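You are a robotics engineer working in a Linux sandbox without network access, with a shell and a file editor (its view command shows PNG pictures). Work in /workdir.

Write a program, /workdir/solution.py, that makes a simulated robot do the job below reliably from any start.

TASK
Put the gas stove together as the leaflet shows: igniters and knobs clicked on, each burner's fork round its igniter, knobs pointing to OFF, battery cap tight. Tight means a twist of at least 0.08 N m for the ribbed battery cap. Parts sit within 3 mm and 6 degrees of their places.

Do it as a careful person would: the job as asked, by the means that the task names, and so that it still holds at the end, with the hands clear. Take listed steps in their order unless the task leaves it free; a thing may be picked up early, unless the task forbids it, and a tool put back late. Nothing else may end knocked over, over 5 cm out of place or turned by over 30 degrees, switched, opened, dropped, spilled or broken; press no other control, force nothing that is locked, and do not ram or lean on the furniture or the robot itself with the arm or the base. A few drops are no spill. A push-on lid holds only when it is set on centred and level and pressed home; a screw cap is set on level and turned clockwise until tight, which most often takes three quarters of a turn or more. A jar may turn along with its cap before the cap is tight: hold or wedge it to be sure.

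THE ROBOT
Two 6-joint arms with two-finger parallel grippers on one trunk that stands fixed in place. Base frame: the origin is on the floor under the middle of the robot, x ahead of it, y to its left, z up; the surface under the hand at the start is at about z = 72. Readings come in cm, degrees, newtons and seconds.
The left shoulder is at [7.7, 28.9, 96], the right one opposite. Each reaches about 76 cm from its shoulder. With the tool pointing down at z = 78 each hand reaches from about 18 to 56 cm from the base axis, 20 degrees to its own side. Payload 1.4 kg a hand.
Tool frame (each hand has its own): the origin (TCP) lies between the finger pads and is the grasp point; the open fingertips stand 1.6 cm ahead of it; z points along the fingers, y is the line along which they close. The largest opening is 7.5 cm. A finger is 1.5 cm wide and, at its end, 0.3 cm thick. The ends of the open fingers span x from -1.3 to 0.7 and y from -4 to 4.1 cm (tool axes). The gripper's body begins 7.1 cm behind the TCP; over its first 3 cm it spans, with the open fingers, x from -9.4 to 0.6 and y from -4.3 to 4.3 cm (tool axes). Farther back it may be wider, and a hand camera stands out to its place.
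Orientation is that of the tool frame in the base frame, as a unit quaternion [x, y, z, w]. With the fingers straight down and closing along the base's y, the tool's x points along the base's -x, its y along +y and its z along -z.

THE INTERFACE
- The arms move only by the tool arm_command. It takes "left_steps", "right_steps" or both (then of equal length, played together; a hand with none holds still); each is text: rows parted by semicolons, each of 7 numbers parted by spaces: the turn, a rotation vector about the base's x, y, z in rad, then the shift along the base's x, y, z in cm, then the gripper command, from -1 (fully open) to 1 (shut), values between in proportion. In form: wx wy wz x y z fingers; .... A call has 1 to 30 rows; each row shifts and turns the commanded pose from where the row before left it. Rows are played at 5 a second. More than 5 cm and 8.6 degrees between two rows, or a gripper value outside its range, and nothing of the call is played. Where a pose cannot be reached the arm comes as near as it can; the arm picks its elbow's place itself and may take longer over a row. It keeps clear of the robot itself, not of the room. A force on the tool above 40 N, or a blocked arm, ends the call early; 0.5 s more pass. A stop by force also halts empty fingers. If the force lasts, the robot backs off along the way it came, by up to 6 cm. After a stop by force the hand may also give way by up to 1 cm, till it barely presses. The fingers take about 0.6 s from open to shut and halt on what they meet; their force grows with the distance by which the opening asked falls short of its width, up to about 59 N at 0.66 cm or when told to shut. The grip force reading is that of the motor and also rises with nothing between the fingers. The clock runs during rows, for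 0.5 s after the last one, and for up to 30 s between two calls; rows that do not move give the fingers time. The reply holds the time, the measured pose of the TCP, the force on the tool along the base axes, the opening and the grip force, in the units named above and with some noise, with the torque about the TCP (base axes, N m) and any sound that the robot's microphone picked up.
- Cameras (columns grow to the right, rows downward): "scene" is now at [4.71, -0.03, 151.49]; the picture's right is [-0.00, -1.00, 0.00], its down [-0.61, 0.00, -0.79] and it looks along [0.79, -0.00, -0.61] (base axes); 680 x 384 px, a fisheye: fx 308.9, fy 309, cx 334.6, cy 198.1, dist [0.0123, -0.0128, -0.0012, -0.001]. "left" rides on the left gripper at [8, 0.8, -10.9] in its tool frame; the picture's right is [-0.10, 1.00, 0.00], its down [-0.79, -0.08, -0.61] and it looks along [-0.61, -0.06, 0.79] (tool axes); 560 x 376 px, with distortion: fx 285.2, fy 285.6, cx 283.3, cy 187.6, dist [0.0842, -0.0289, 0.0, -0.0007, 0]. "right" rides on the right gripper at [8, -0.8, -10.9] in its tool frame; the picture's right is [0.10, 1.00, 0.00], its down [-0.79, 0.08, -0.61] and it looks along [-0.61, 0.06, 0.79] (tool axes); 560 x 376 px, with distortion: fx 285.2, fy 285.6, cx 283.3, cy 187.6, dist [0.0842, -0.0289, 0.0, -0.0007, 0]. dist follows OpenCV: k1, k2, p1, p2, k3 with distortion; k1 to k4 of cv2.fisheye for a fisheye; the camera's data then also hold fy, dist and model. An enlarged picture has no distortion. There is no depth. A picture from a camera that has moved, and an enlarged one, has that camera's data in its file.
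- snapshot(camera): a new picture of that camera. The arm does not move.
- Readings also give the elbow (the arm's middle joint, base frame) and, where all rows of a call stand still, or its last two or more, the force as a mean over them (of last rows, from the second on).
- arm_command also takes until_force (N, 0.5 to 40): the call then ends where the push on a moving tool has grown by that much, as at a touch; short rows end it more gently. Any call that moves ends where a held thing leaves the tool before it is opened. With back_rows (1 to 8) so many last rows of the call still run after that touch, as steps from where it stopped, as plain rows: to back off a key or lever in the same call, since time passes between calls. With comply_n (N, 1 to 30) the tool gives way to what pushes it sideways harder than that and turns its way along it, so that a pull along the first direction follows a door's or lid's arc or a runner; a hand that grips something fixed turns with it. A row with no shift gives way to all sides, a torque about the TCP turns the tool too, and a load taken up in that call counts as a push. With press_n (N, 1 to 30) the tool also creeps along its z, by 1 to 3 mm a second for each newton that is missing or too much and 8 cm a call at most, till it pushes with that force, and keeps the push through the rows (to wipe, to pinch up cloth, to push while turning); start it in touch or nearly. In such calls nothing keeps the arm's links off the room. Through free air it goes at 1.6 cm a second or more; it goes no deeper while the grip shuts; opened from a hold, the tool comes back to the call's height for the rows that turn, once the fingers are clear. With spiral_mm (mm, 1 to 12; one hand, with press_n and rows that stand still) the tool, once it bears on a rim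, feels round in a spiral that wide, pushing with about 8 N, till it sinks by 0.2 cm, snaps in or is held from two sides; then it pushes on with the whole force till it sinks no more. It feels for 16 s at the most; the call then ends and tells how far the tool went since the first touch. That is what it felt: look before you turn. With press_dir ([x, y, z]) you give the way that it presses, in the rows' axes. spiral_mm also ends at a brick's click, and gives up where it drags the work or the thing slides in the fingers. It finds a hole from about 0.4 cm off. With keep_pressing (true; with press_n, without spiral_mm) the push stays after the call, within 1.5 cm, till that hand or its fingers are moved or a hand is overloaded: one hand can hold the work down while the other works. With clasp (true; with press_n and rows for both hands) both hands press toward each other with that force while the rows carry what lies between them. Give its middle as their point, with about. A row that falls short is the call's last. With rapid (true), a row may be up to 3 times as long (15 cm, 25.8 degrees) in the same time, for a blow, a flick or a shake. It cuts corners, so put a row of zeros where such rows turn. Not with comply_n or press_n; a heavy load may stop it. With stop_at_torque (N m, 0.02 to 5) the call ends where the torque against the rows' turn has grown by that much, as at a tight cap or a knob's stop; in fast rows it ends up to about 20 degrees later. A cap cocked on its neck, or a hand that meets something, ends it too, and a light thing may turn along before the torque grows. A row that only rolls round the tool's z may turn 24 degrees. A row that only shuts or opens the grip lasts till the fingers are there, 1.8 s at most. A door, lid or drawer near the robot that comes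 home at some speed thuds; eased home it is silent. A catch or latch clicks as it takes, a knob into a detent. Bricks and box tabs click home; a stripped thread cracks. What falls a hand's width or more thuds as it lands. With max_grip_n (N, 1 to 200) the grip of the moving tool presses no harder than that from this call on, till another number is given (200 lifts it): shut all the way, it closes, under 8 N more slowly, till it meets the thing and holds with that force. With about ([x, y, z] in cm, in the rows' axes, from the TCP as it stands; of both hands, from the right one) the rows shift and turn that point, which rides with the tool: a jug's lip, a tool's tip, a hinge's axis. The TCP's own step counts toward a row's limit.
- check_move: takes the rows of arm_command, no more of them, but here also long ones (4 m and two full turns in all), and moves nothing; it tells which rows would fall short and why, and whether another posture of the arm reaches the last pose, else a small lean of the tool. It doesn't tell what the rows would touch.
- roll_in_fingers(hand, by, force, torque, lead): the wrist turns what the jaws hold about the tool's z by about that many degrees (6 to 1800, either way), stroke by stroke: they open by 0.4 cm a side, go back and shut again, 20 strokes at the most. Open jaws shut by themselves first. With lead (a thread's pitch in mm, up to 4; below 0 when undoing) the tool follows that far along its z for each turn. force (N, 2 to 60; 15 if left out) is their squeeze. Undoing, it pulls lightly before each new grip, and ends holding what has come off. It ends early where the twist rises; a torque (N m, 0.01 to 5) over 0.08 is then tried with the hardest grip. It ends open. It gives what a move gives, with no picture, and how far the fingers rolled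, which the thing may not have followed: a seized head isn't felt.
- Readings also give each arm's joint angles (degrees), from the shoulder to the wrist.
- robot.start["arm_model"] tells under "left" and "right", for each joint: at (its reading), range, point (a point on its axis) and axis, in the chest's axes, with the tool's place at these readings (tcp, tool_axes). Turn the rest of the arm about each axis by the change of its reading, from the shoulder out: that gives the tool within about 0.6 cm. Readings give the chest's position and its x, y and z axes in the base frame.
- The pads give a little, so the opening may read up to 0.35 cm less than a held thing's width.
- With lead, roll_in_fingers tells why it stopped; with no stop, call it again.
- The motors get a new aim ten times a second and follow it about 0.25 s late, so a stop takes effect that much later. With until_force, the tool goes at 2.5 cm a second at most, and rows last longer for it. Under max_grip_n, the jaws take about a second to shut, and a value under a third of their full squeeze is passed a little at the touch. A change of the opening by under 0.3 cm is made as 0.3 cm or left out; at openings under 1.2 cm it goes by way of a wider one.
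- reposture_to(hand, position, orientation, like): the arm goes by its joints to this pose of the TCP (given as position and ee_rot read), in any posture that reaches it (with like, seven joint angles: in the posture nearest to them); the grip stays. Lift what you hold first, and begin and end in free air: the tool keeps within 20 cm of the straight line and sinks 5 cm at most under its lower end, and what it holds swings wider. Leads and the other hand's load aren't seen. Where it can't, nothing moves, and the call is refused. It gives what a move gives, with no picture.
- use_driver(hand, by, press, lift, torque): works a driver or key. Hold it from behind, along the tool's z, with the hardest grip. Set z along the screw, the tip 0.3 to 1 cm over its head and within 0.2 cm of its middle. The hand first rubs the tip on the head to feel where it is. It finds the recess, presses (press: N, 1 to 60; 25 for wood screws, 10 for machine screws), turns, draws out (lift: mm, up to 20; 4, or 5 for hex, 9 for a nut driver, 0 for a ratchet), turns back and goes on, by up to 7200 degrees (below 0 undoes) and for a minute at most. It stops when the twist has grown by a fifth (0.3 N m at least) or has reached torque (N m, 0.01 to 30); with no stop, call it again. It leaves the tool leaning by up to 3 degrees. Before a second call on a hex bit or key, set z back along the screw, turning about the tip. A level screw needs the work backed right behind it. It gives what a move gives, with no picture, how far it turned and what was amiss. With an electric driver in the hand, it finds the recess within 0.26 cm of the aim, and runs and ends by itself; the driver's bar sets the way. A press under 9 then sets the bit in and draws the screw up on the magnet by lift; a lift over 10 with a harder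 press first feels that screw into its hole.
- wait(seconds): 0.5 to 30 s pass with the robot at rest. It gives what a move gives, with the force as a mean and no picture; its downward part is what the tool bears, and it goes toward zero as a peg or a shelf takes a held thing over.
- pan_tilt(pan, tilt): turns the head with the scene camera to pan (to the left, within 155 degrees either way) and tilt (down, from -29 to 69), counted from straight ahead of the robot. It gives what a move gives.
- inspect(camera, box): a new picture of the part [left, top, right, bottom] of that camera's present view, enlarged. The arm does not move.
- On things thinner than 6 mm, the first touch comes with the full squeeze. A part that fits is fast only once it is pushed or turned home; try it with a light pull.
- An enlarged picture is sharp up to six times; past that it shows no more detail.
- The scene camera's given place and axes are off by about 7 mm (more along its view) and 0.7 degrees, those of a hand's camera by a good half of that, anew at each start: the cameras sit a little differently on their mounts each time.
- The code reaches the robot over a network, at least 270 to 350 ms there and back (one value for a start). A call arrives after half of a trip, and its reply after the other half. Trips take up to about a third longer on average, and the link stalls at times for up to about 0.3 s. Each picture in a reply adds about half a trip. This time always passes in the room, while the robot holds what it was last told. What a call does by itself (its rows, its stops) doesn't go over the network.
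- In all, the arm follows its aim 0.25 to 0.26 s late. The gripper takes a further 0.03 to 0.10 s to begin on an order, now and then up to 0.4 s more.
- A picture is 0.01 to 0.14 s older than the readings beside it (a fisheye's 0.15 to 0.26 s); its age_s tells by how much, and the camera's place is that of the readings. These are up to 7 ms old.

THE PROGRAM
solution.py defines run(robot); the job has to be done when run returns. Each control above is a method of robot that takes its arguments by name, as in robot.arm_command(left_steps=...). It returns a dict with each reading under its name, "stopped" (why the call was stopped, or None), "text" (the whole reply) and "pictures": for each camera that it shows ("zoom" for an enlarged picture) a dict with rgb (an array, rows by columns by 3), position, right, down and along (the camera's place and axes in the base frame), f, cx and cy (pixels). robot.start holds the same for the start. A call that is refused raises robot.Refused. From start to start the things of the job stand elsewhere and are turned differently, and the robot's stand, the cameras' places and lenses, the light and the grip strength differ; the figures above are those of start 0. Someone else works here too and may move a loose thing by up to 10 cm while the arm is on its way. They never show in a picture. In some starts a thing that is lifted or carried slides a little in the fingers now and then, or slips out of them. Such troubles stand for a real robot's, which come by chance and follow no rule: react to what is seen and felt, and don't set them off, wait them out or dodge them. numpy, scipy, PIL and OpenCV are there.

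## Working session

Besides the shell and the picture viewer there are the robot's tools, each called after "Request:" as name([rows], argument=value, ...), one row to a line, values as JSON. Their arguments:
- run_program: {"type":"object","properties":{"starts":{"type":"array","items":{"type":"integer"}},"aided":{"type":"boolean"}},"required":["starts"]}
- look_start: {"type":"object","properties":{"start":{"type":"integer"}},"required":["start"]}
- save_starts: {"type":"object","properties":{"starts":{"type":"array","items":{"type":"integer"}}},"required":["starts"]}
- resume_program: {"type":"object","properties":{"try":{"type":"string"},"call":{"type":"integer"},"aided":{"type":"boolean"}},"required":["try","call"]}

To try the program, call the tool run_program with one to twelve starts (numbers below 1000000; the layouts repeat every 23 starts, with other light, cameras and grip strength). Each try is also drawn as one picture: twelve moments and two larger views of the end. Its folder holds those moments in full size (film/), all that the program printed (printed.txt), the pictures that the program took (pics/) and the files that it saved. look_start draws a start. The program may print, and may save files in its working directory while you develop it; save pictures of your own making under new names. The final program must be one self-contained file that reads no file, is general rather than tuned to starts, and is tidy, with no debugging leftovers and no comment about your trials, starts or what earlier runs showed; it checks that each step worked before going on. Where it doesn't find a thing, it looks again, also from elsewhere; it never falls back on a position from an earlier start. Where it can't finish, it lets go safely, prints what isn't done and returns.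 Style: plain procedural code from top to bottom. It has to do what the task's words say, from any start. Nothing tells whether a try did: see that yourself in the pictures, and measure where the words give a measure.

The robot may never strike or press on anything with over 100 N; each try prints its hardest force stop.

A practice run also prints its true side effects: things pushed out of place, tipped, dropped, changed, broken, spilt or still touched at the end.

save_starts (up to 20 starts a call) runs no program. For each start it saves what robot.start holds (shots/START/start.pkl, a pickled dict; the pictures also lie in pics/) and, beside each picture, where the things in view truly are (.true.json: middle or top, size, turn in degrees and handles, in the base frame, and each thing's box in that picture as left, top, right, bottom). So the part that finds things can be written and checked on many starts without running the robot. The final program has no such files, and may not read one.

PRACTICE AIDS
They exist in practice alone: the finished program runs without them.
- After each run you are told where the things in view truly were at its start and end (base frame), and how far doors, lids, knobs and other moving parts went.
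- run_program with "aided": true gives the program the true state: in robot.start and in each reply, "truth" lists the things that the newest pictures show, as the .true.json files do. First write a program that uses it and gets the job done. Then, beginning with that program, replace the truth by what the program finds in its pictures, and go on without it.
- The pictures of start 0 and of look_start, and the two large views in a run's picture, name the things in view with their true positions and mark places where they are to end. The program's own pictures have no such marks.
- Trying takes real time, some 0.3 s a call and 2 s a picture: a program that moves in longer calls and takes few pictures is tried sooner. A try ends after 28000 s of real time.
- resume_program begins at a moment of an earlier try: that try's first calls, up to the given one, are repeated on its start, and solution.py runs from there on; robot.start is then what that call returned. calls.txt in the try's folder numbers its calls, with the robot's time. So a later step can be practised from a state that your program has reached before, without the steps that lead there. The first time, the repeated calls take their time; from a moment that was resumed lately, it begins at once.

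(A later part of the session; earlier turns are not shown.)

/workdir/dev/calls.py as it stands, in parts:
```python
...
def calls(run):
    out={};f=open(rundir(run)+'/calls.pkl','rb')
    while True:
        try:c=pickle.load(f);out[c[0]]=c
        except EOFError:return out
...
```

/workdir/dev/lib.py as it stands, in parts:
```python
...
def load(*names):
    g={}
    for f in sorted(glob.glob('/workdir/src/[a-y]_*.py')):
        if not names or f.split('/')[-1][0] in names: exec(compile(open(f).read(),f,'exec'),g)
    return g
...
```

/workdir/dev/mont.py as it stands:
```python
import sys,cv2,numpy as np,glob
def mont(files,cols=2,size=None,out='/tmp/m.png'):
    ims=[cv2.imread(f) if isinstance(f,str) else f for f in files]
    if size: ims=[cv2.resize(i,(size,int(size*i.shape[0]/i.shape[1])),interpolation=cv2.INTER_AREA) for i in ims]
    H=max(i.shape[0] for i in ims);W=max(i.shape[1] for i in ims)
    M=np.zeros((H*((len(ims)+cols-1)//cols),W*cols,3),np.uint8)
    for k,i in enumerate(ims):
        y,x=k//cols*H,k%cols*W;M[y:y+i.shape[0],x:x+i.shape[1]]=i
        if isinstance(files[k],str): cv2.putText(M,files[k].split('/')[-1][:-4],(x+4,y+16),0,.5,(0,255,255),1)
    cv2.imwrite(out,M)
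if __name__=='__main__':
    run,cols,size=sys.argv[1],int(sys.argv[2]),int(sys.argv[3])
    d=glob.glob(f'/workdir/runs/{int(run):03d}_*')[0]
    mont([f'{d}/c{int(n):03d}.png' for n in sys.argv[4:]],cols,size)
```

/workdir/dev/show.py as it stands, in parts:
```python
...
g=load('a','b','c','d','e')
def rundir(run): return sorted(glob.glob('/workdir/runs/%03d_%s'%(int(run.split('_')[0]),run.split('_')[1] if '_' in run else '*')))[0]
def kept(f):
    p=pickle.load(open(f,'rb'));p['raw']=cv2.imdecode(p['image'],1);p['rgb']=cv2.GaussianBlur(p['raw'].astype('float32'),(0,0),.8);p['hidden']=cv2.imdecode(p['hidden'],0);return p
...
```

```bash
cd /workdir; cat src/i_handle.py
```

```text
# ---------------------------------------------------------------- measuring parts

def picture_of(arm, kind, T, margin):
    r, h = SHAPES[kind]['radius'], SHAPES[kind]['height']
    corners = apply(T, [(x, y, z) for x, y in ((r, 0), (-r, 0), (0, r), (0, -r)) for z in (0, h)])
    return hand_picture(arm, corners if r < 4 else None, margin)


def look_at_thing(job, arm, thing, doubt, least=.45):
    """Measure where a loose thing stands. Tells whether the hand's camera confirms at least that share of it."""
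    kind = thing['kind']
    picture = picture_of(arm, kind, thing['pose'], 18 + 25 * np.sqrt(doubt[3, 3] + doubt[4, 4]))
    others = [(SHAPES['rack'], other['pose']) for other in job['things'] if other['kind'] == 'rack']
    others += [(SHAPES[arm['held']['kind']], held_pose(arm))] if arm['held'] else []
    if doubt[2, 2] > 25:
        T, share, doubt = fit_thing(picture, kind, thing['pose'], doubt, others)
    else:
        T, share, doubt = fit_pose(picture, SHAPES[kind], thing['pose'], doubt, others)
    note('thing', kind, share, twist_of(T @ inverse(thing['pose']), T[:3, 3]), T[2, 3] - TABLE)  # dev
    keep('thing', picture, [(kind, T)])  # dev
    if share > least:
        thing.update(pose=T, doubt=doubt)
    return share > least


def held_pose(arm):
    return tool_pose(arm) @ arm['held']['in_hand']


def look_at_held(arm):
    """Measure how a part sits in the fingers: about as it was gripped, unless it has plainly slid between the pads."""
    held = arm['held']
    picture, tool = picture_of(arm, held['kind'], held_pose(arm), 25), tool_pose(arm)
    firm, axes = spread(1.3, 1.3, 1, .18, .18, .05 if held['rests'] else .12), np.kron(np.eye(2), tool[:3, :3])
    expected, T, share = held_pose(arm), None, 0
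    for swing, slide in ((0, 0), (6, .3), (18, .4)):
        if share < .8:
            doubt = firm + axes @ spread(swing / 6, swing, swing / 6, slide, 0, slide) @ axes.T
            pose, confirmed, _ = fit_pose(picture, SHAPES[held['kind']], expected, doubt, pivot=apply(tool, PAD))
            note('held', confirmed, twist_of(inverse(tool) @ pose @ inverse(held['in_hand']), PAD))  # dev
            if confirmed > share + .12 + swing / 200 and length(twist_of(pose @ inverse(expected), apply(tool, PAD))[3:]) < 1.2:
                T, share = pose, confirmed
    keep('held', picture, [(held['kind'], expected), (held['kind'], expected if T is None else T)])  # dev
    if share > .45:
        held['in_hand'] = inverse(tool) @ T
    return share > .45


def look_at_stove(job, arm, extra=()):
    """The stove's pose as this hand's camera has it now, or None if it is not there."""
    picture, tool, held = hand_picture(arm), tool_pose(arm), arm['held']
    others = standing(job) + list(extra) + ([(SHAPES[held['kind']], held_pose(arm))] if held else [])
    T, share, _ = fit_pose(picture, SHAPES['stove'], job['stove'], spread(.4, .4, .7, .3, .3, .2), others, tool[:3, 3])
    note('stove', share, twist_of(T @ inverse(job['stove']), tool[:3, 3]), np.sqrt(np.diag(_)) * 10)  # dev
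    keep('stove', picture, [('stove', T)] + ([(held['kind'], held_pose(arm))] if held else []))  # dev
    return T if share > .42 else None


def seat_pose(job, arm, seat):
    stove = look_at_stove(job, arm)
    if stove is None:
        job['stale'] = True
        raise Setback('the stove is not where it was')
    return stove @ seat


def look_at_seat(job, arm, kind, seat):
    """Whether a part that was let go sits on its seat."""
    stove = look_at_stove(job, arm, [(SHAPES[kind], job['stove'] @ seat)])
    stove = job['stove'] if stove is None else stove
    picture = picture_of(arm, kind, stove @ seat, 25)
    others = [(SHAPES[other], stove @ place) for other, place in job['seated']] + [(SHAPES['stove'], stove)]
    T, share, _ = fit_pose(picture, SHAPES[kind], stove @ seat, spread(2, 2, 3, .08, .08, .4), others)
    miss = twist_of(inverse(stove) @ T @ inverse(seat), seat[:3, 3])
    note('seated', kind, share, miss)  # dev
    note('   truth', true_of(job['stove'] @ seat, kind))  # dev
    keep('seated', picture, [('stove', stove), (kind, T)])  # dev
    return share > .52 and length(miss[3:]) < .4 and length(miss[:2]) < 5


# ---------------------------------------------------------------- taking and putting

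def holds(arm, part):
    return abs(arm['width'] - part['width'] + .15) < .45


def reach_under(arm, T):
    """Slide the open fingers along their length onto a drip ring's flange."""
    for _ in range(3):
        short = (inverse(tool_pose(arm)) @ T)[2, 3]
        note('short', short)  # dev
        if short < .15:
            return
        glide(arm, straight(arm, T @ frame(UP * (.15 if short > 1 else .3))), .4)
        settle(arm, T, PAD, .2, along=T[:3, 2], pulses=4)


def come_down(arm, T, rests=False):
    """Bring the open fingers the last bit of the way, from just above a pose."""
    settle(arm, T, PAD, .15)
    above = lambda: apply(tool_pose(arm), PAD)[2] - apply(T, PAD)[2]
    if rests:
        touch_down(arm, above(), PAD)
    for least in () if rests else (.25, .35, .35):
        if above() > least:
            lower_by_shoulder(arm, above(), PAD, .7)


def find_nearby(job, arm, thing, *tries):
    """Look for a thing round where it should be. Each try gives the doubt in its turn and place, and the share to be seen."""
    kind = thing['kind']
    lean, height = (1.2, .3) if kind == 'drip ring' else (.4, .15)
    if not any(look_at_thing(job, arm, thing, spread(lean, lean, yaw if SHAPES[kind]['period'] else .01, shift, shift, height), least)
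               for yaw, shift, least in tries):
        lose(job, thing)
        raise Setback(f'the {kind} is not where it was')


def come_over(job, plan):
    """Bring the hand over the plan's thing. Tells whether it stands as the plan has it."""
    arm, thing, part, G = (plan[key] for key in ('arm', 'thing', 'part', 'grasp'))
    planned, slack = thing['pose'], 3 if 'doubt' in thing else 1
    make_room(job, arm)
    if not arm['held']:
        set_opening(arm, part['width'] + part['play'])
    travel(arm, hovering(thing['kind'], part, planned @ G))
    find_nearby(job, arm, thing, (7, .7, .45), (20, 1.6, .6))
    return (length(thing['pose'][:2, 3] - planned[:2, 3]) < .8 * slack and can_reach(arm, thing['pose'] @ G, 0)
            and abs(wrap(yaw_of(thing['pose']) - yaw_of(planned))) < 4 * slack)


def close_on(job, arm, thing, part, G):
    """Look at a thing from close by, bring the fingers round it and shut them."""
    kind, ring = thing['kind'], thing['kind'] == 'drip ring'
    glide(arm, straight(arm, backed(kind, thing['pose'] @ G, 1.4)), 2) if ring else poise(arm, thing['pose'] @ G, PAD)
    if not any(look_at_thing(job, arm, thing, thing['doubt'] + spread(.2, .2, .01, shift, shift, height))
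               for shift, height in ((.08, .15 if ring else .06), (.7, .3))):
        raise Setback(f'the {kind} is not seen well')
    T = thing['pose'] @ G
    if not can_reach(arm, T, 0):
        raise Setback(f'the {kind} stands farther off than it seemed to')
    reach_under(arm, T) if ring else come_down(arm, T, part['rests'])
    note('down', twist_of(tool_pose(arm) @ inverse(T), T[:3, 3]), arm['force'])  # dev
    if length(apply(tool_pose(arm), PAD) - apply(T, PAD)) > .9:
        raise Setback(f'the fingers do not get round the {kind}')
    squeeze(arm, part['grip'])


def take(job, plan):
    """Grip the plan's thing and lift it. A drip ring that feels thick is held by a corner only, and is taken farther round."""
    arm, thing, part, G = (plan[key] for key in ('arm', 'thing', 'part', 'grasp'))
    kind = thing['kind']
    close_on(job, arm, thing, part, G)
    if kind == 'drip ring' and arm['width'] > .715:
        note('thick', arm['width'])  # dev
        open_to(arm, part['width'] + part['play'])
        glide(arm, straight(arm, backed(kind, tool_pose(arm), 2)), 2)
        fingers, boxes = finger_points(part['width'] + part['play'], True), obstacles(job, thing)
        thing['pose'] = min((thing['pose'] @ upright((0, 0, 0), yaw) for yaw in (11, -11)),
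                            key=lambda T: posture_cost(arm, T @ G, fingers, T[2, 3], boxes, 1.5))
        close_on(job, arm, thing, part, G)
    gap = apply(tool_pose(arm), NIBS)[:, 2].min() - thing['pose'][2, 3] - part['tip']
    in_hand = inverse(tool_pose(arm)) @ raised(thing['pose'], gap * part['rests'])
    note('gripped', arm['width'], twist_of(in_hand @ G, PAD), 'gap', gap)  # dev
    in_hand[1, 3] -= apply(in_hand, apply(G, PAD))[1]
    if not holds(arm, part):
        raise Setback(f'the {kind} is not in the fingers')
    arm['held'] = dict(part, kind=kind, thing=thing, in_hand=in_hand, gripped=in_hand, depth=G[2, 3], clicked=False)
    job['things'] = [other for other in job['things'] if other is not thing]
    job['slots'] = [slot for slot in job['slots'] if slot != thing.get('slot')]
    glide(arm, straight(arm, raised(tool_pose(arm), 3)), 1.5)


def drag(job, plan):
    """Lay the hook over the plan's thing, pull, and look where the thing has gone."""
    arm, thing, tip = plan['arm'], plan['thing'], plan['hook'][:3, 3]
    poise(arm, thing['pose'] @ plan['grasp'], tip)
    look_at_thing(job, arm, thing, thing['doubt'] + spread(.2, .2, .01, .15, .15, .06))
    start = thing['pose'] @ plan['grasp']
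    settle(arm, raised(start, .9), tip, .2, along=(start @ plan['hook'])[:3, 2], pulses=4)
    low = thing['pose'][2, 3] + plan['low']
    note('hook', twist_of(tool_pose(arm) @ inverse(start), apply(start, tip)))  # dev
    lower_by_shoulder(arm, apply(tool_pose(arm), tip)[2] - low, tip, .7)
    note('hook low', twist_of(tool_pose(arm) @ inverse(start), apply(start, tip)), apply(tool_pose(arm), tip)[2] - low)  # dev
    keep('hook', hand_picture(arm), [(thing['kind'], thing['pose'])])  # dev
    glide(arm, straight(arm, frame(plan['pull'] + UP * (low - apply(start, tip)[2])) @ start), .7)
    note('dragged', twist_of(tool_pose(arm) @ inverse(start), apply(start, tip)), apply(tool_pose(arm), tip)[2] - low, arm['force'])  # dev
    thing['pose'] = frame(plan['pull']) @ thing['pose']
    keep('hook', hand_picture(arm), [(thing['kind'], thing['pose'])])  # dev
    glide(arm, straight(arm, frame(UP * 5 - plan['pull'] / 8) @ tool_pose(arm)), 1.5)
    find_nearby(job, arm, thing, (20, 1.2, .6), (20, 2.5, .6))


def rake_in(job, arm):
    """With the held battery as a hook, pull the things on this arm's side to where they can be gripped."""
    for _ in range(10):
        things = far_things(job, arm)
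        if things and look_at_held(arm):
            plan = min((plan_drag(job, thing, arm) for thing in things), key=lambda plan: plan['cost'])
            note('rake', plan['cost'], plan.get('dev'))  # dev
            if plan['cost'] < BLOCKED:
                if come_over(job, plan):
                    drag(job, plan)
                continue
        break
    arm['raked'] = True


def let_go(arm):
    kind = arm['held']['kind']
    open_to(arm, arm['held']['width'] + min(arm['held']['play'], 1.2))
    if arm['name'] in arm['unsure']:
        renew_aim(arm, (backed(kind, arm['read'], 3) - arm['read'])[:3, 3])
    else:
        glide(arm, straight(arm, backed(kind, tool_pose(arm), 3.5)), 2)


def height_over(arm, goal):
    return held_pose(arm)[2, 3] - goal[2, 3]


def check_hold(job, arm, seat):
    """Look at the held part, and put it back if it has slid too far to be brought level to its seat."""
    held = arm['held']
    seen, slid = look_at_held(arm), length(turn_of(held['in_hand'][:3, :3] @ held['gripped'][:3, :3].T))
    if 'slot' not in held['thing'] and not (seen and slid < 10 and can_reach(arm, job['stove'] @ seat @ inverse(held['in_hand']), .5)):
        set_down(job, arm, held['thing']['pose'])
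        raise Setback(f"the {held['kind']} has slid in the fingers")


def set_down(job, arm, end):
    """Stand the held thing on a free place. If it hangs askew, it comes level as it touches."""
    held = arm['held']
    hand = end @ inverse(held['gripped'])
    hang = end[2, 3] - apply(hand @ held['in_hand'], SHAPES[held['kind']]['points'])[:, 2].min()
    travel(arm, raised(hand, 1 + max(hang, 0)))
    touch_down(arm, tool_pose(arm)[2, 3] - hand[2, 3], held['gripped'][:3, 3])
    T = tool_pose(arm) @ held['gripped']
    job['things'].append(dict(kind=held['kind'], pose=upright((*T[:2, 3], end[2, 3]), yaw_of(T))))
    let_go(arm)


def enter(job, arm, seat, rim, passed):
    """Lower the held part past a rim. Where it lands on the rim, that touch tells how far it is from
    the camera, and the next try is aimed anew. Gives the seat's pose."""
    held, shape = arm['held'], SHAPES[arm['held']['kind']]
    goal = seat_pose(job, arm, seat)
    for nudge in ((0, 0), (0, 0), (.2, 0), (-.2, 0), (0, .15), (0, -.15), (.4, 0), (-.4, 0)):
        aside = frame(turn(UP * heading(arm, goal[:3, 3])) @ (*nudge, 0))
        aim, point = raised(aside @ goal, rim) @ inverse(held['in_hand']), held['in_hand'][:3, 3]
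        if height_over(arm, goal) > rim + 1 or lean_of(inverse(goal) @ held_pose(arm)) > 4:
            poise(arm, aim, point)
        if settle(arm, aim, point, held['aim'], min(1, 4 / shape['radius']) if shape['period'] else 99) > .5:
            note('far off')  # dev
            glide(arm, straight(arm, raised(tool_pose(arm), 1.5)), 1.5)
            continue
        report(arm, goal, 'aimed', True)  # dev
        lower_by_shoulder(arm, height_over(arm, goal) - rim + .75, point, 2.5)
        goal = seat_pose(job, arm, seat)
        if passed < height_over(arm, goal) < rim - .1:
            lower_by_shoulder(arm, .5, point, 2.5)
        report(arm, goal, 'entered', True)  # dev
        if height_over(arm, goal) >= passed:
            ray = apply(tool_pose(arm), point) - apply(tool_pose(arm), arm['mount'][:3, 3])
            farther = np.clip(.85 * (rim - height_over(arm, goal)) / ray[2], -.04, .04)
            held['in_hand'] = frame(tool_pose(arm)[:3, :3].T @ ray * farther) @ held['in_hand']
        elif length((held_pose(arm) - goal)[:2, 3]) < .7:
            return goal
        glide(arm, straight(arm, raised(tool_pose(arm), 2)), 1.5)
        check_hold(job, arm, seat)
    raise Setback(f"the {held['kind']} does not go into its place")


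def push_home(arm):
    """Push the held part straight down, briefly and harder each time, until it has clicked."""
    held, q = arm['held'], arm['q']
    for force in range(held['push'], 33, 4):
        if not held['clicked']:
            push = yielding(arm, q, -UP * force, held['in_hand'][:3, 3])
            try:
                play(arm, [q + push * share for share in (.3, .65, 1, 1, .5, 0)])
            except Setback:
                break
            report(arm, DEV['goal'], f'pushed {force}', True)  # dev
    if not held['clicked']:
        raise Setback(f"the {held['kind']} does not click")


def stroke_poses(job, arm):
    """The poses, by their turn from the present one, through which the hand can turn the held cap clockwise."""
    axis, start, boxes = held_pose(arm)[:3, 3], tool_pose(arm), obstacles(job)
    radial, fingers = wrap(heading(arm, axis) - yaw_of(start) - 180), finger_points(5, False)
    poses = {yaw: twist(np.r_[0, 0, yaw, 0, 0, 0], axis) @ start for yaw in radial + np.arange(80, -81, -8)}
    runs = [{}]
    for yaw, T in poses.items():
        if posture_cost(arm, raised(T, -.8), fingers, TABLE + TOP + 2, boxes, 2.6) < BLOCKED:
            runs[-1][yaw] = T
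        else:
            runs.append({})
    return max(runs, key=len)


def screw_home(job, arm):
    """Turn the held cap clockwise, stroke by stroke, until it meets a twist well over the one asked,
    and meets a harder one early in the next stroke."""
    held, poses, torque = arm['held'], stroke_poses(job, arm), .12
    stroke = [T for yaw, T in poses.items() if yaw < -5]
    for _ in range(40 if len(poses) > 3 else 0):
        start = None
        try:
            if not arm['held']:
                first, *stroke = [raised(T, -.8) for T in poses.values()]
                if arm['name'] in arm['unsure']:
                    renew_aim(arm)
                glide(arm, straight(arm, first), 7)
                come_down(arm, first)
                note('regrip', twist_of(tool_pose(arm) @ inverse(first), apply(first, PAD)))  # dev
                squeeze(arm, held['grip'])
                arm['held'] = held
            if stroke and holds(arm, held):
                start = tool_pose(arm)
                glide(arm, [angles_for(arm, T)[0] for T in stroke], 7, -UP * 2, PAD, stop_at_torque=torque)
                torque = .12
        except Setback as trouble:
            if 'torque' in str(trouble) and start is not None:
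                note('turned', wrap(yaw_of(start) - yaw_of(tool_pose(arm))), torque)  # dev
                if torque > .12 and abs(wrap(yaw_of(start) - yaw_of(tool_pose(arm)))) < 40:
                    return
                torque = .18
        note('stroke', _, len(stroke), torque, 'lag', twist_of(tool_pose(arm) @ inverse(stroke[-1] if stroke else tool_pose(arm)), tool_pose(arm)[:3, 3]), arm['torque'], arm['force'], arm['width'])  # dev
        open_to(arm, 5)
    raise Setback('the battery cap does not get tight')


def put(job, arm, seat):
    """Bring the held part to its seat, fasten it and let go. Tells whether it sits right; one that does not
    and only lies on its seat is gripped again."""
    held, kind = arm['held'], arm['held']['kind']
    travel(arm, raised(job['stove'] @ seat, held['hover']) @ inverse(held['in_hand']))
    check_hold(job, arm, seat)
    for rim, passed in held['rims']:
        goal = enter(job, arm, seat, rim, passed)
    DEV['goal'] = goal  # dev
    drop = height_over(arm, goal) - held['stop']
    if drop > .5:
        glide(arm, straight(arm, raised(tool_pose(arm), -drop)), .7, -UP * 2, held['in_hand'][:3, 3])
        report(arm, goal, 'lowered', True)  # dev
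    if held['push']:
        push_home(arm)
    if kind == 'battery cap':
        screw_home(job, arm)
    released = tool_pose(arm)
    let_go(arm)
    if look_at_seat(job, arm, kind, seat):
        return True
    glide(arm, [drawn_in(arm, raised(tool_pose(arm), 5))])
    seated = look_at_seat(job, arm, kind, seat)
    if seated or held['push'] or kind in ('drip ring', 'battery cap'):
        return seated
    set_opening(arm, held['width'] + held['play'])
    poise(arm, released, PAD)
    come_down(arm, released)
    squeeze(arm, held['grip'])
    arm['held'] = held
    raise Setback(f'the {kind} does not sit right')
```

```bash
cd /workdir; cat src/z_run.py; cat dev/build.py; cat dev/ed.py; cat dev/r6.py
```

```text
# ---------------------------------------------------------------- the job

def steps():
    """The leaflet's steps in order: the part, and the side of the stove that it goes on."""
    sized = lambda part: [('large ' + part, -1), ('small ' + part, 1)]
    both = lambda part: [(part, -1), (part, 1)]
    return (both('igniter') + both('mixer tube') + both('drip ring') + sized('burner head') + sized('flame ring')
            + sized('burner cap') + both('bezel') + [('battery', 0)] + both('knob') + [('battery cap', 0)] + both('pan support'))


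def look_again(job):
    """Find what has gone from its place: with the head, and then from elsewhere with the hands."""
    job['stale'] = False
    make_room(job)
    survey(job)
    if not any(arm['held'] for arm in job['arms'].values()):
        search_by_hand(job)


def back_off(job, arm):
    """Rise clear after a setback. A part that has slipped out is first looked for where it was taken."""
    held = arm['held']
    if held and not holds(arm, held):
        job['things'].append(held['thing'])
        job['slots'] += [held['thing']['slot']] if 'slot' in held['thing'] else []
        arm['held'] = None
    rise_clear(arm)


def fit_part(job, kind, side):
    """Bring a part to its seat, by way of other places if need be, and try again after a setback.
    Tells whether it sits there."""
    plan, detours, searches = None, 0, 0
    for _ in range(14):
        try:
            holding = plan and plan['arm']['held']
            if job['stale'] or not (holding or candidates(job, kind)):
                searches += 1
                if searches > 3:
                    break
                look_again(job)
            if not holding:
                plan = None
                plan = next_move(job, kind, job['stove'] @ seat_of(kind, side), detours)
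                if not come_over(job, plan):
                    continue
                if 'pull' in plan:
                    drag(job, plan)
                    detours += 1
                    continue
                take(job, plan)
            if plan['fetch']:
                if kind == 'battery' and not plan['arm']['raked']:
                    rake_in(job, plan['arm'])
                set_down(job, plan['arm'], job['stove'] @ plan['end'])
                detours += 1
                checkpoint(job, 'fetched')  # dev
                continue
            DEV['seat'] = plan['end']  # dev
            seated = put(job, plan['arm'], plan['end'])
            job['seated'] += [(kind, plan['end'])] * int(seated)
            return seated
        except Setback as trouble:
            print(f'Setback: {trouble}')
            note('SETBACK', trouble, level=0)  # dev
            if plan:
                keep('setback', hand_picture(plan['arm']), [])  # dev
                back_off(job, plan['arm'])
            if DEV['n'] > 1100: break  # dev
    return False


def begin(job):
    """Find the stove and the parts, and calibrate both arms."""
    make_room(job)
    survey(job)
    for arm in job['arms'].values():
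        calibrate(job, arm)
    search_by_hand(job)
    job['outline'] = outline_of(job)


def stand_down(job):
    """Put down whatever is still held, and take the hands clear."""
    for arm in job['arms'].values():
        for _ in range(3):
            try:
                if arm['held']:
                    set_down(job, arm, arm['held']['thing']['pose'])
                park(arm)
                break
            except Setback as trouble:
                print(f'Setback: {trouble}')
                back_off(job, arm)


def run(robot):
    robot = Proxy(robot)  # dev
    unsure = set(SIDE)
    job = dict(robot=robot, arms={name: new_arm(robot, name, unsure) for name in SIDE}, stove=None, things=[],
               seated=[], lost=list(ON_TABLE), slots=list(IN_RACK), stale=False)
    if RESUME: job = restore(robot)  # dev
    try:
        begin(job)
        for kind, side in steps():
            if not wanted_step(job, kind, side): continue  # dev
            if not fit_part(job, kind, side):
                break
    except (Setback, robot.Refused) as trouble:
        print(f'Stopped: {trouble}')
    checkpoint(job, 'end')  # dev
    stand_down(job)
    for kind, side in steps()[len(job['seated']):]:
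        print(f"Not done: the {kind} {('in the middle', 'on the right', 'on the left')[side]}")
"""build.py [--final] [--from RUN CALL] [--level N] [--tail file] [NAME=value ...]"""
import sys,glob,base64,os,re
a=sys.argv[1:];os.chdir('/workdir')
parts=[open(f).read().rstrip('\n')+'\n\n\n' for f in sorted(glob.glob('src/[a-z]_*.py'))]
text=''.join(parts).rstrip('\n')+'\n'
if '--final' in a:
    text=''.join(l for l in text.splitlines(True) if not l.rstrip().endswith('# dev'))
else:
    res=None
    if '--from' in a:
        i=a.index('--from');d=glob.glob('runs/%03d_*'%int(a[i+1])+(a[i+3] if len(a)>i+3 and a[i+3].startswith('start') else ''))[0];res=base64.b64encode(open(d+'/state%04d.pkl'%int(a[i+2]),'rb').read())
    lv=int(a[a.index('--level')+1]) if '--level' in a else 1
    import pickle
    if not os.path.exists('dev/keys.txt'):
        K={}
        for s in range(20):
            d=pickle.load(open(f'shots/{s}/start.pkl','rb'));K[round(d['left_position'][1]+d['right_position'][0],2)]=s
        open('dev/keys.txt','w').write(repr(K))
    text+='\nKEYS='+open('dev/keys.txt').read()
    text+='\n\nLEVEL=%d\nRESUME=%r\nUNTIL=99\n'%(lv,res)+''.join(x+'\n' for x in a if re.match(r'^[A-Z_]+=',x))+open('dev/harness.py').read()
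    if '--tail' in a: text+='\n'+open('dev/'+a[a.index('--tail')+1]).read()
import dis,builtins,types
def codes(c):
    yield c
    for k in c.co_consts:
        if isinstance(k,types.CodeType): yield from codes(k)
C=compile(text,'solution.py','exec');defined={i.argval for i in dis.get_instructions(C) if i.opname in('STORE_NAME','STORE_GLOBAL')}|set(dir(builtins))
used={i.argval for c in codes(C) for i in dis.get_instructions(c) if i.opname in('LOAD_GLOBAL','LOAD_NAME')}-{'__name__'}
assert not used-defined,used-defined
if '--final' in a: print('unused',defined-used-set(dir(builtins)))
open('solution.py','w').write(text);print('built',len(text.splitlines()),'lines')
def sub(name,old,new,count=1):
    import glob
    f=glob.glob('/workdir/src/%s_*.py'%name)[0] if len(name)==1 else name;s=open(f).read()
    assert old in s,('NOT FOUND',name,old[:60]);open(f,'w').write(s.replace(old,new,count))
def between(name,a,b,new):
    import glob
    f=glob.glob('/workdir/src/%s_*.py'%name)[0] if len(name)==1 else name;s=open(f).read()
    i=s.index(a);j=s.index(b,i+1) if b else len(s);open(f,'w').write(s[:i]+new+s[j:])
def run(robot):
    robot = Proxy(robot); unsure = set(SIDE)
    job = dict(robot=robot, arms={name: new_arm(robot, name, unsure) for name in SIDE}, stove=None, things=[], seated=[], lost=list(ON_TABLE), slots=list(IN_RACK), stale=False)
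    begin(job); checkpoint(job, 'begun')
    rnd = np.random.default_rng(int(abs(robot.start['left_position'][1]) * 100))
    for a in job['arms'].values(): a['raked'] = True
    for kind, side in (('mixer tube', -1), ('igniter', 1), ('battery', 0), ('knob', 1), ('battery cap', 0), ('knob', -1), ('igniter', -1), ('mixer tube', 1)):
        plan = None
        try:
            for k in range(3):
                plan = next_move(job, kind, job['stove'] @ seat_of(kind, side), 0)
                if come_over(job, plan): break
            if 'pull' in plan: continue
            take(job, plan); arm, thing = plan['arm'], plan['thing']
            h = rnd.uniform(2, 10); T = raised(tool_pose(arm), h); way = [drawn_in(arm, raised(tool_pose(arm), r)) for r in np.linspace(0, h, 4)[1:]]
            glide(arm, way); open_to(arm, plan['part']['width'] + 1); play(arm, [arm['aim_q']] * 6)
            glide(arm, [drawn_in(arm, raised(tool_pose(arm), 3))])
            for rise in (9, 2):
                travel(arm, raised(hovering(thing['kind'], plan['part'], thing['pose'] @ plan['grasp']), rise))
                p = hand_picture(arm); p['truth'] = DEV.get('truth'); p['things'] = [(t['kind'], t['pose']) for t in job['things']]; p['stove'] = job['stove']
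                keep('drop', p, [(thing['kind'], thing['pose'])])
            note('DROP', thing['kind'], h, thing['pose'][:3, 3], level=0)
        except Setback as t:
            note('SETBACK', t, level=0)
            if plan: back_off(job, plan['arm'])
    make_room(job); checkpoint(job, 'dropped')
    job['lost'] = ['igniter']
    global find_things
    find_things = lambda *a: []
    survey(job); search_by_hand(job); checkpoint(job, 'end')
```

```bash
cd /workdir; cat dev/harness.py; cat dev/show.py; cat dev/far.py | head -30; ls runs | tail -15; ls runs/037_start1 | head -80
```

```text
import pickle, base64, time, sys
DEV = dict(n=0, log=[], level=LEVEL, t0=time.time(), shots=0)
def note(*items, level=1):
    text = ' '.join(np.array2string(np.round(a, 2), separator=',', max_line_width=999, suppress_small=True).replace(' ', '') if isinstance(a, np.ndarray)
                    else '%.2f' % a if isinstance(a, (float, np.floating)) else str(a) for a in items)
    with open('notes.txt', 'a') as f: f.write('%d|%d %s\n' % (level, DEV['n'], text))
    if level <= DEV['level']: print(DEV['n'], text)
def keep(tag, picture, items):
    DEV['shots'] += 1
    with open('k%04d_%d.pkl' % (DEV['n'], DEV['shots']), 'wb') as f:
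        pickle.dump(dict({k: v for k, v in picture.items() if k not in ('rgb', 'edges', 'colours', 'hidden')}, tag=tag, items=items, n=picture.get('n', DEV['n']),
                         hidden=cv2.imencode('.png', picture['hidden'])[1], image=cv2.imencode('.png', picture['raw'])[1]), f)
class Proxy:
    def __init__(self, robot): self.robot, self.start = robot, robot.start
    Refused = property(lambda self: self.robot.Refused)
    def __getattr__(self, name):
        def call(**k):
            r = getattr(self.robot, name)(**k); DEV['n'] += 1; DEV['last'] = r
            with open('calls.pkl', 'ab') as f: pickle.dump((DEV['n'], name, k, {a: b for a, b in r.items() if a != 'pictures'}), f)
            if r.get('truth'): DEV['truth'] = r['truth']
            for line in r['text'].split('\n'):
                if any(w in line.lower() for w in ('sound', 'click', 'thud', 'crack', 'hear')): note('HEARD', line[:150])
            return r
        return call
def checkpoint(job, label):
    state = dict(job, robot=None, arms={n: dict(a, robot=None) for n, a in job['arms'].items()}, n=DEV['n'])
    with open('state%04d.pkl' % DEV['n'], 'wb') as f: pickle.dump(state, f)
    note('== ', label, 't', round(time.time() - DEV['t0']), level=0)
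def restore(robot):
    job = pickle.loads(base64.b64decode(RESUME)); job['robot'] = robot; DEV['n'] = job.pop('n')
    for a in job['arms'].values(): a['robot'] = robot
    job.setdefault('stale', False)
    for a in job['arms'].values(): a.setdefault('views', 6); a.setdefault('raked', False)
    return job
def true_of(T, kind):
    things = DEV.get('truth') or []
    things = things['things'] if isinstance(things, dict) else things
    c = apply(T, UP * SHAPES[kind]['height'] / 2)
    things = [t for t in things if abs(t['size'][2] - SHAPES[kind]['height']) < .3 and abs(min(t['size'][:2]) - 2 * SHAPES[kind]['radius']) < .4]
    if not things: return ''
    t = min(things, key=lambda t: length(np.array(t['centre']) - c))
    return 'TRUE-EST z %.2f tilt %s' % (t['centre'][2] - c[2], t.get('tilt'))
def report(arm, goal, tag, shot=False):
    T = tool_pose(arm) @ arm['held']['in_hand']; x = twist_of(T @ inverse(goal), goal[:3, 3]); R = turn(UP * -heading(arm, goal[:3, 3])); true = ''
    if shot and globals().get('SHOTS') and tag != 'aimed':
        picture = picture_of(arm, arm['held']['kind'], T, 30); keep(tag, picture, [('stove', goal @ inverse(DEV['seat'])), (arm['held']['kind'], tool_pose(arm) @ arm['held']['in_hand'])])
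        true = true_of(raised(T, TABLE + DEV['seat'][2, 3] - goal[2, 3]), arm['held']['kind'])
    note('  ', tag, 'off', R @ x[3:], 'turn', R @ x[:3], 'F', arm['force'].round(), 'w', arm['width'], true, level=1)

def wanted_step(job, kind, side):
    robot, number, only = job['robot'], steps().index((kind, side)), globals().get('ONLY')
    if isinstance(only, dict): only = only.get(KEYS.get(round(robot.start['left_position'][1] + robot.start['right_position'][0], 2)))
    if number < job.get('step', 0) or number > UNTIL or number in globals().get('SKIP', ()) or (only is not None and number not in only): return False
    job['step'] = number; checkpoint(job, f'{number} {kind} {side}')
    return True
if RESUME:
    new_arm = lambda *a: None
    begin = lambda job: None
def reach_of(arm):
    return length(arm['read'][:2, 3] - (6, 30 * arm['side']))
_fit = fit_part
def fit_part(job, kind, side):
    if not _fit(job, kind, side):
        note('== FAILED', kind, side, level=0); stand_down(job)
        if DEV['n'] > 1100: return False
    return True
"""show.py RUN[_startS] cols size  n[:mode] ...   mode: c crop round items, r raw, h hidden"""
from lib import *
g=load('a','b','c','d','e')
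def rundir(run): return sorted(glob.glob('/workdir/runs/%03d_%s'%(int(run.split('_')[0]),run.split('_')[1] if '_' in run else '*')))[0]
def kept(f):
    p=pickle.load(open(f,'rb'));p['raw']=cv2.imdecode(p['image'],1);p['rgb']=cv2.GaussianBlur(p['raw'].astype('float32'),(0,0),.8);p['hidden']=cv2.imdecode(p['hidden'],0);return p
def draw(p,mode,size):
    items=[(g['SHAPES'][k],T) for k,T in p['items']];q=dict(p,rgb=p['raw'].astype('float32'))
    if 'h' in mode: q['rgb']=np.where(p['hidden'][...,None]>0,q['rgb']*.6+(90,0,0),q['rgb'])
    if 'c' in mode: return overlay(g,q,items[-1:],box=size)
    return overlay(g,q,[] if 'r' in mode else items,k=size/p['size'][0])
if __name__=='__main__':
    d=rundir(sys.argv[1]);ims=[]
    for a in sys.argv[4:]:
        n,mode=(a+':').split(':')[:2]
        for f in sorted(glob.glob(d+'/k%04d_*.pkl'%int(n))) if n.isdigit() else [f for f in sorted(glob.glob(d+'/k*.pkl')) if n in pickle.load(open(f,'rb'))['tag']]:
            p=kept(f);im=draw(p,mode,int(sys.argv[3]));cv2.putText(im,f.split('/')[-1][1:5]+' '+p['tag'],(4,16),0,.5,(0,255,255),1);ims.append(im)
    mont(ims[:24],int(sys.argv[2]))
from lib import *
g=load();exec(open('/workdir/src/z_run.py').read(),g);globals().update({k:v for k,v in g.items() if not k.startswith('__')})
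g['note']=lambda *a,level=0:0
def state(run,n):
    return pickle.load(open(f'/workdir/runs/{run}/state{n:04d}.pkl','rb'))
body=np.array(list(product((-9.4,-6,-2.7,.6),(-4.3,0,4.3),(-7.1,-10))))
wrist=np.array([(-4.4+3*np.cos(a),3*np.sin(a),z) for a in np.arange(8)*np.pi/4 for z in (-11,-14,-17,-19)])
def gaps(arm,T,opening,boxes):
    P=apply(T,np.vstack([finger_points(opening,True),body,wrist]));cam=apply(T,[arm['mount'][:3,3],arm['mount'][:3,3]+(-1,0,-2.5)])
    return min(clearance(boxes,P).min(),clearance(boxes,cam).min()-1.6),min(P[:,2].min()-TABLE,cam[:,2].min()-TABLE-1.2)
if __name__=='__main__':
  for run,n,kind,name in (('035_start11',95,'knob','left'),('035_start17',399,'knob','left'),('035_start17',457,'battery cap','right')):
    job=state(run,n);arm=job['arms'][name];th=max([t for t in job['things'] if t['kind']==kind],key=lambda t:length(np.abs(t['pose'][:2,3])-(6,30)))
    boxes=obstacles(job,th);place=th['pose'][:3,3];rad=heading(arm,place);print(run,kind,place.round(1),round(yaw_of(th['pose'])),round(rad))
    for mode in ('pinch','hook'):
      for roll in ((0,15,30,45,60) if mode=='pinch' else (45,60,75,90,105)):
        best=(-9,)
        for t,sw,side in product(range(40,80,2),range(-60,61,4),(1,-1)):
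            R=tool_rotation(rad+sw,t)@turn(UP*roll*side);d=turn(UP*(rad+sw))[:,0]
            if mode=='pinch':
                tip=place+UP*(1.7 if kind=='knob' else 1.3)+d*(-.5 if kind=='knob' else -.1);T=frame(tip-R@(-.1,0,1.55),R);op=2.6 if kind=='knob' else 4.4
            else:
                if t>62: continue
                tip=place+UP*2.3+d*(SHAPES[kind]['radius']+.3);T=frame(tip-R@(-.1,0,1.55),R);op=0
            q,sp=angles_for(arm,T)
            if sp<best[0] or not (np.abs(q[5])<114): continue
            a,b=gaps(arm,T,op,boxes)
            if a>.5 and b>.1: best=(sp,t,sw,side,a,b)
        print('  ',mode,roll,np.round(best,1))
034_start13
034_start9
035_start11
035_start14
035_start15
035_start16
035_start17
036_start0
036_start11
036_start12
036_start17
037_start1
037_start14
037_start7
037_start9
calls.pkl
calls.txt
film
film.png
k0013_1.pkl
k0013_2.pkl
k0013_3.pkl
k0015_4.pkl
k0017_5.pkl
k0019_6.pkl
k0021_7.pkl
k0023_8.pkl
k0025_9.pkl
k0028_10.pkl
k0030_11.pkl
k0032_12.pkl
k0034_13.pkl
k0036_14.pkl
k0038_15.pkl
k0041_16.pkl
k0043_17.pkl
k0045_18.pkl
k0056_19.pkl
k0058_20.pkl
k0061_21.pkl
k0063_22.pkl
k0065_23.pkl
k0076_24.pkl
k0078_25.pkl
k0082_26.pkl
k0084_27.pkl
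k0086_28.pkl
k0097_29.pkl
k0099_30.pkl
k0103_31.pkl
k0105_32.pkl
k0106_33.pkl
k0112_34.pkl
k0114_35.pkl
k0125_36.pkl
k0127_37.pkl
k0130_38.pkl
k0132_39.pkl
k0143_40.pkl
k0145_41.pkl
k0147_42.pkl
k0149_43.pkl
k0151_44.pkl
k0163_45.pkl
k0165_46.pkl
k0168_47.pkl
k0170_48.pkl
k0171_49.pkl
k0181_50.pkl
k0181_51.pkl
k0181_52.pkl
k0183_53.pkl
k0186_54.pkl
k0188_55.pkl
k0190_56.pkl
k0193_57.pkl
k0195_58.pkl
k0198_59.pkl
notes.txt
pics
printed.txt
solution.py
state0038.pkl
state0176.pkl
state0198.pkl
```

```bash
cd /workdir; cat dev/dry.py; grep -h "DROP\|SETBACK" runs/037_*/notes.txt
```

```text
from lib import *
g=load();exec(open('/workdir/src/z_run.py').read(),g);globals().update({k:v for k,v in g.items() if not k.startswith('__')})
g['note']=lambda *a,level=0:0
L=pickle.load(open('layouts.pkl','rb'))
st=pickle.load(open('/workdir/runs/024_start0/'+sorted(f.split('/')[-1] for f in glob.glob('/workdir/runs/024_start0/state*'))[0],'rb'))
for s in map(int,sys.argv[1].split(',')):
    S,th=L[s];job=dict(stove=S,things=list(th),seated=[],lost=[],arms={n:dict(a,errors=a["errors"]*0,views=6) for n,a in st['arms'].items()});out=[];t=time.time();job['outline']=outline_of(job)
    for n,(kind,side) in enumerate(steps()):
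        seat=seat_of(kind,side);goal=S@seat;txt=f'{n}:'
        for at in range(5):
            try: p=next_move(job,kind,goal,at)
            except Setback: txt+='X';break
            if 'pull' in p:
                x=p['thing'];txt+=f"DRAG{p['arm']['name'][0]}{180-lean_of(p['grasp']):.0f}/{p['cost']:.0f}(sp{backward(p['arm']['side'],x['pose']@p['grasp'])[1]:.1f})>"
                job['things']=[y for y in job['things'] if y is not x]+[dict(kind=x['kind'],pose=frame(p['pull'])@x['pose'])];continue
            arm,G,end,x=p['arm'],p['grasp'],S@p['end'],p['thing'];a,b=backward(arm['side'],x['pose']@G),backward(arm['side'],end@G)
            txt+=('' if x['kind']==kind else x['kind'][:3]+' ')+f"{arm['name'][0]}{180-lean_of(G):.0f}/{p['cost']:.0f}"+(f"(sp{a[1]:.1f})" if a[1]<1.2 else '')
            h=backward(arm['side'],backed(x['kind'],x['pose']@G,SHAPES[x['kind']]['height']-p['part']['tip']+2.2));h2=backward(arm['side'],raised(end@G,p['part']['hover']))
            for nm,hh in (('H',h),('S',h2)):
                if not feasible(arm,hh[0]) or hh[1]<.5: txt+=f'[{nm}!{hh[0].round()} {hh[1]:.1f}]'
            job['things']=[y for y in job['things'] if y is not x]
            if not p['fetch']: break
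            txt+='@%.0f,%.0f,%.0f>'%tuple((inverse(S)@end)[:3,3]);job['things'].append(dict(kind=x['kind'],pose=end))
        job['seated'].append((kind,seat));out.append(txt)
    print(s,round(time.time()-t),'stove %.0f,%.0f'%tuple(S[:2,3]),' '.join(out),flush=True)
0|58 DROP mixer tube 9.88 [38.57,13.35,72.53]
0|78 DROP igniter 3.03 [42.74,-1.,72.92]
0|99 DROP battery 2.39 [41.33,3.72,72.56]
0|106 SETBACK the knob is not seen well
0|127 DROP battery cap 3.05 [65.47,-24.37,71.93]
0|145 DROP knob 6.11 [65.13,33.32,72.03]
0|165 DROP igniter 3.83 [40.02,8.74,72.89]
0|171 SETBACK the mixer tube is not where it was
0|57 DROP mixer tube 3.80 [40.28,13.29,72.53]
0|76 DROP igniter 9.40 [36.77,-1.4,72.88]
0|94 DROP battery 8.08 [38.18,3.49,72.61]
0|113 DROP knob 2.30 [69.37,-24.48,72.04]
0|137 DROP battery cap 8.70 [75.37,-29.26,72.11]
0|158 DROP knob 9.42 [69.86,34.1,72.09]
0|175 DROP igniter 7.83 [39.11,8.38,72.99]
0|194 DROP mixer tube 9.65 [35.77,-6.21,72.38]
0|57 DROP mixer tube 3.03 [37.7,15.2,72.49]
0|75 DROP igniter 6.94 [35.58,0.28,72.91]
0|93 DROP battery 5.79 [36.37,5.29,72.56]
0|114 DROP knob 5.14 [67.11,-26.41,72.]
0|114 SETBACK the battery cap is out of reach
0|133 DROP knob 4.93 [68.97,29.18,72.08]
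0|150 DROP igniter 8.28 [36.94,10.26,72.93]
0|168 DROP mixer tube 5.41 [35.03,-4.64,72.38]
0|58 DROP mixer tube 3.06 [37.44,17.3,72.5]
0|81 DROP igniter 2.57 [36.06,2.57,72.79]
0|103 DROP battery 2.37 [36.62,7.43,72.55]
0|125 DROP knob 8.97 [70.29,-22.06,72.09]
0|142 DROP battery cap 6.12 [76.77,-33.96,72.17]
0|160 DROP knob 8.97 [71.52,35.44,72.12]
0|180 DROP igniter 2.63 [36.92,12.54,72.93]
0|200 DROP mixer tube 2.54 [35.84,-2.32,72.32]
```

```bash
cd /workdir; cp -r src dev/src_037; tail -40 runs/037_start1/printed.txt | cut -c1-900; cd dev; cat lib.py; python - <<E
from show import *
ims=[]
for s in (1,7,9,14):
    d=rundir('37_start%d'%s)
    fs=[f for f in sorted(glob.glob(d+'/k*.pkl')) if pickle.load(open(f,'rb'))['tag']=='survey' and int(f.split('/')[-1][1:5])>150]
    print(s,[f.split('/')[-1] for f in fs])
    p=kept(fs[0]); print(p['size'],p['focus'])
    ims.append(p['raw'][:,:,::1])
mont(ims,2)
E
```

```text
38 ==  begun t 170
58 DROP mixer tube 9.88 [38.57,13.35,72.53]
78 DROP igniter 3.03 [42.74,-1.,72.92]
99 DROP battery 2.39 [41.33,3.72,72.56]
106 SETBACK the knob is not seen well
127 DROP battery cap 3.05 [65.47,-24.37,71.93]
145 DROP knob 6.11 [65.13,33.32,72.03]
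165 DROP igniter 3.83 [40.02,8.74,72.89]
171 SETBACK the mixer tube is not where it was
176 ==  dropped t 450
198 ==  end t 503
import glob,pickle,json,sys,time
def load(*names):
    g={}
    for f in sorted(glob.glob('/workdir/src/[a-y]_*.py')):
        if not names or f.split('/')[-1][0] in names: exec(compile(open(f).read(),f,'exec'),g)
    return g
import cv2,numpy as np
from mont import mont
_L={}
def rlog(run):
    if run not in _L:
        d=glob.glob(f'/workdir/runs/{run:03d}_*' if isinstance(run,int) else f'/workdir/runs/{run}')[0];_L[run]=(d,pickle.load(open(d+'/log.pkl','rb')))
    return _L[run]
def rawpic(run,n):
    d,L=rlog(run);c=dict(L[n-1][3]['cam']);c['rgb']=cv2.imread(f'{d}/c{n:03d}.png')[...,::-1].copy();c['state']=L[n-1][3]['state'];c['which']=L[n-1][2]['camera'];return c
def overlay(g,pic,items,k=2,box=None,gam=.75):
    im=(255*(np.clip(pic['rgb'][...,::-1],0,255)/255.)**gam).astype('uint8').copy();allp=[]
    for it in items:
        P=g['visible_edges'](pic,it[0],it[1],it[2] if len(it)>2 else ())[0];u=g['project'](pic,P);allp.append(u[g['in_view'](pic,u)])
    u=np.vstack(allp) if allp else np.zeros((0,2));x0=y0=0
    if box and len(u):
        c=(u.min(0)+u.max(0))/2;s=int((u.max(0)-u.min(0)).max()*.6+8);x0,y0=int(c[0])-s,int(c[1])-s
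        im=cv2.copyMakeBorder(im,900,900,900,900,0)[y0+900:y0+900+2*s,x0+900:x0+900+2*s];k=box/(2*s)
    im=cv2.resize(im,None,fx=k,fy=k,interpolation=cv2.INTER_CUBIC)
    for a in u: cv2.circle(im,tuple(((a-(x0,y0)+.5)*k-.5).round().astype(int).tolist()),1,(255,0,255),-1)
    return im
def dimfit(g,maker,par,free,views,prior={},reaches=(5,4,3,2.5,2.5),sig=.15):
    """views: [pic,T,doubt,others]; joint fit of dims and poses"""
    ap,tw,pr,inv=g['apply'],g['twist'],g['project'],g['inverse'];par0=dict(par);T0=[v[1] for v in views];nf=len(free);x=np.zeros(nf+6*len(views));x[:nf]=[par[k] for k in free]
    ob=g['blocked'];orr=g['raster']
    def alled(sh,eye):
        g['blocked']=lambda s,p,e,sense=1:np.zeros(len(p),bool);r=g['edges'](sh,eye);g['blocked']=ob;return r
    for reach in reaches:
        pp={**par,**dict(zip(free,x))};sh=maker(**pp);g['raster']=lambda p:None;shs=[maker(**{**pp,f:pp[f]+1e-6}) for f in free];g['raster']=orr;Js=[];rs=[]
        for k,(pic,_,doubt,oth) in enumerate(views):
            piv=ap(T0[k],[0,0,sh['height']/2]);xs=x[nf+6*k:nf+6*k+6];T=tw(xs,piv)@T0[k];eye=ap(inv(T),pic['pose'][:3,3]);P,D=alled(sh,eye)
            V=ap(inv(T),g['visible_edges'](pic,sh,T,oth)[0]);vis=(np.abs(P[:,None]-V[None]).sum(2).min(1)<1e-6)
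            uv,nv=g['normals'](pic,ap(T,P),D@T[:3,:3].T);z=np.clip(pic['focus'][0]/600,1,1.6);off,ok=g['find_edges'](pic,uv,nv,reach*z);ok&=vis
            J=np.zeros((ok.sum(),len(x)))
            for j,s in enumerate(shs):
                P2=alled(s,eye)[0]
                if len(P2)==len(P): J[:,j]=((pr(pic,ap(T,P2))-uv)*nv).sum(1)[ok]/1e-6
            for j in range(6): J[:,nf+6*k+j]=((pr(pic,ap(tw(xs+1e-4*np.eye(6)[j],piv)@T0[k],P))-uv)*nv).sum(1)[ok]/1e-4
            Js.append(J/z);rs.append(-off[ok]/z)
        J=np.vstack(Js);r0=np.concatenate(rs);dx=np.zeros(len(x));W=np.zeros((len(x),len(x)));m=np.zeros(len(x))
        for j,f in enumerate(free): m[j],s=prior.get(f,(par0[f],sig));W[j,j]=1/s**2
        for k,v in enumerate(views): W[nf+6*k:nf+6*k+6,nf+6*k:nf+6*k+6]=np.linalg.inv(v[2])
        for it in range(5):
            r=r0+J@dx;w=1/(1+(r/(reach*.25))**2);A=J.T@(J*w[:,None])+W;dx-=np.linalg.solve(A,J.T@(w*r)+W@(x+dx-m))
        x+=dx
    par.update({f:float(v) for f,v in zip(free,x)});sd=np.sqrt(np.diag(np.linalg.inv(A)));sh=maker(**par)
    for k,v in enumerate(views): v[1]=tw(x[nf+6*k:nf+6*k+6],ap(T0[k],[0,0,sh['height']/2]))@T0[k]
    print('  rms',[round(float(np.median(np.abs(a))*1.48),2) if len(a) else None for a in rs][:14],' '.join('%s=%.3f(%.0f)'%(f,par[f],sd[j]*1000) for j,f in enumerate(free)))
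    return x[nf:].reshape(-1,6)
1 ['k0181_50.pkl', 'k0181_51.pkl', 'k0181_52.pkl', 'k0183_53.pkl', 'k0186_54.pkl', 'k0188_55.pkl', 'k0190_56.pkl', 'k0193_57.pkl', 'k0195_58.pkl', 'k0198_59.pkl']
[680 680] [1027. 1027.]
7 ['k0174_44.pkl', 'k0174_45.pkl', 'k0174_46.pkl', 'k0176_47.pkl', 'k0179_48.pkl', 'k0181_49.pkl', 'k0183_50.pkl', 'k0186_51.pkl', 'k0188_52.pkl', 'k0191_53.pkl']
[680 680] [1016. 1016.]
9 ['k0207_54.pkl', 'k0207_55.pkl', 'k0207_56.pkl', 'k0209_57.pkl', 'k0212_58.pkl', 'k0214_59.pkl', 'k0216_60.pkl', 'k0219_61.pkl', 'k0221_62.pkl', 'k0224_63.pkl']
[680 680] [1025. 1025.]
14 ['k0200_48.pkl', 'k0200_49.pkl', 'k0200_50.pkl', 'k0202_51.pkl', 'k0205_52.pkl', 'k0207_53.pkl', 'k0209_54.pkl', 'k0212_55.pkl', 'k0214_56.pkl', 'k0217_57.pkl']
[680 680] [1022.8 1022.8]
```

```bash
cd /workdir/dev; python - <<E
from show import *
ims=[]
for s in (1,7,9,14):
    d=rundir('37_start%d'%s)
    fs=[f for f in sorted(glob.glob(d+'/k*.pkl')) if pickle.load(open(f,'rb'))['tag']=='survey' and int(f.split('/')[-1][1:5])>150]
    p=kept(fs[0]); st=pickle.load(open(sorted(glob.glob(d+'/state*'))[-1],'rb'))
    rack=[t for t in pickle.load(open(sorted(glob.glob(d+'/state*'))[0],'rb'))['things'] if t['kind']=='rack'][0]
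    u=g['project'](p,rack['pose'][:3,3]).astype(int)
    im=cv2.copyMakeBorder(p['raw'],200,200,200,200,0)[u[1]+200-120:u[1]+200+90,u[0]+200-230:u[0]+200+230,::-1]
    ims.append(cv2.resize(im,None,fx=1.6,fy=1.6,interpolation=cv2.INTER_CUBIC))
cv2.imwrite('/tmp/m.png',np.vstack([np.hstack(ims[:2]),np.hstack(ims[2:])]))
import pickle
for s in (1,7,9,14):
    d=rundir('37_start%d'%s);f=open(d+'/calls.pkl','rb');last=None
    while True:
        try: c=pickle.load(f)
        except EOFError: break
        if c[3].get('truth') and c[1]=='inspect' and c[2].get('camera')=='scene' and c[0]>150:
            T=c[3]['truth'];T=T['things'] if isinstance(T,dict) else T
            for t in T:
                if any(k in t['name'] for k in ('tube','batter','igniter','rack')) : print(s,c[0],t['name'],t['centre'],t['size'],t.get('turn'),t.get('tilt'))
            break
E
```

```text
1 179 brass mixer tube [39.8, 12.2, 74.9] [1.8, 1.8, 4.0] None 90
1 179 brass mixer tube [43.7, -6.1, 74.6] [1.8, 1.8, 4.0] None 0
1 179 green igniter battery [48.2, 5.0, 72.7] [1.4, 1.4, 5.0] None 90
7 172 brass mixer tube [39.7, 14.8, 74.9] [1.8, 1.8, 4.0] None 90
7 172 brass mixer tube [35.6, -3.0, 74.9] [1.8, 1.8, 4.0] None 89
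7 172 green igniter battery [36.7, 5.5, 75.1] [1.4, 1.4, 5.0] None 0
9 205 brass mixer tube [38.4, 17.8, 74.9] [1.8, 1.8, 4.0] None 90
9 205 brass mixer tube [35.1, -2.0, 74.6] [1.8, 1.8, 4.0] None 0
9 205 green igniter battery [42.9, 6.6, 72.7] [1.4, 1.4, 5.0] None 90
14 198 brass mixer tube [39.5, 13.3, 74.6] [1.8, 1.8, 4.0] None 0
14 198 brass mixer tube [35.3, -6.2, 74.6] [1.8, 1.8, 4.0] None 0
14 198 green igniter battery [45.6, 4.9, 72.7] [1.4, 1.4, 5.0] None 90
```

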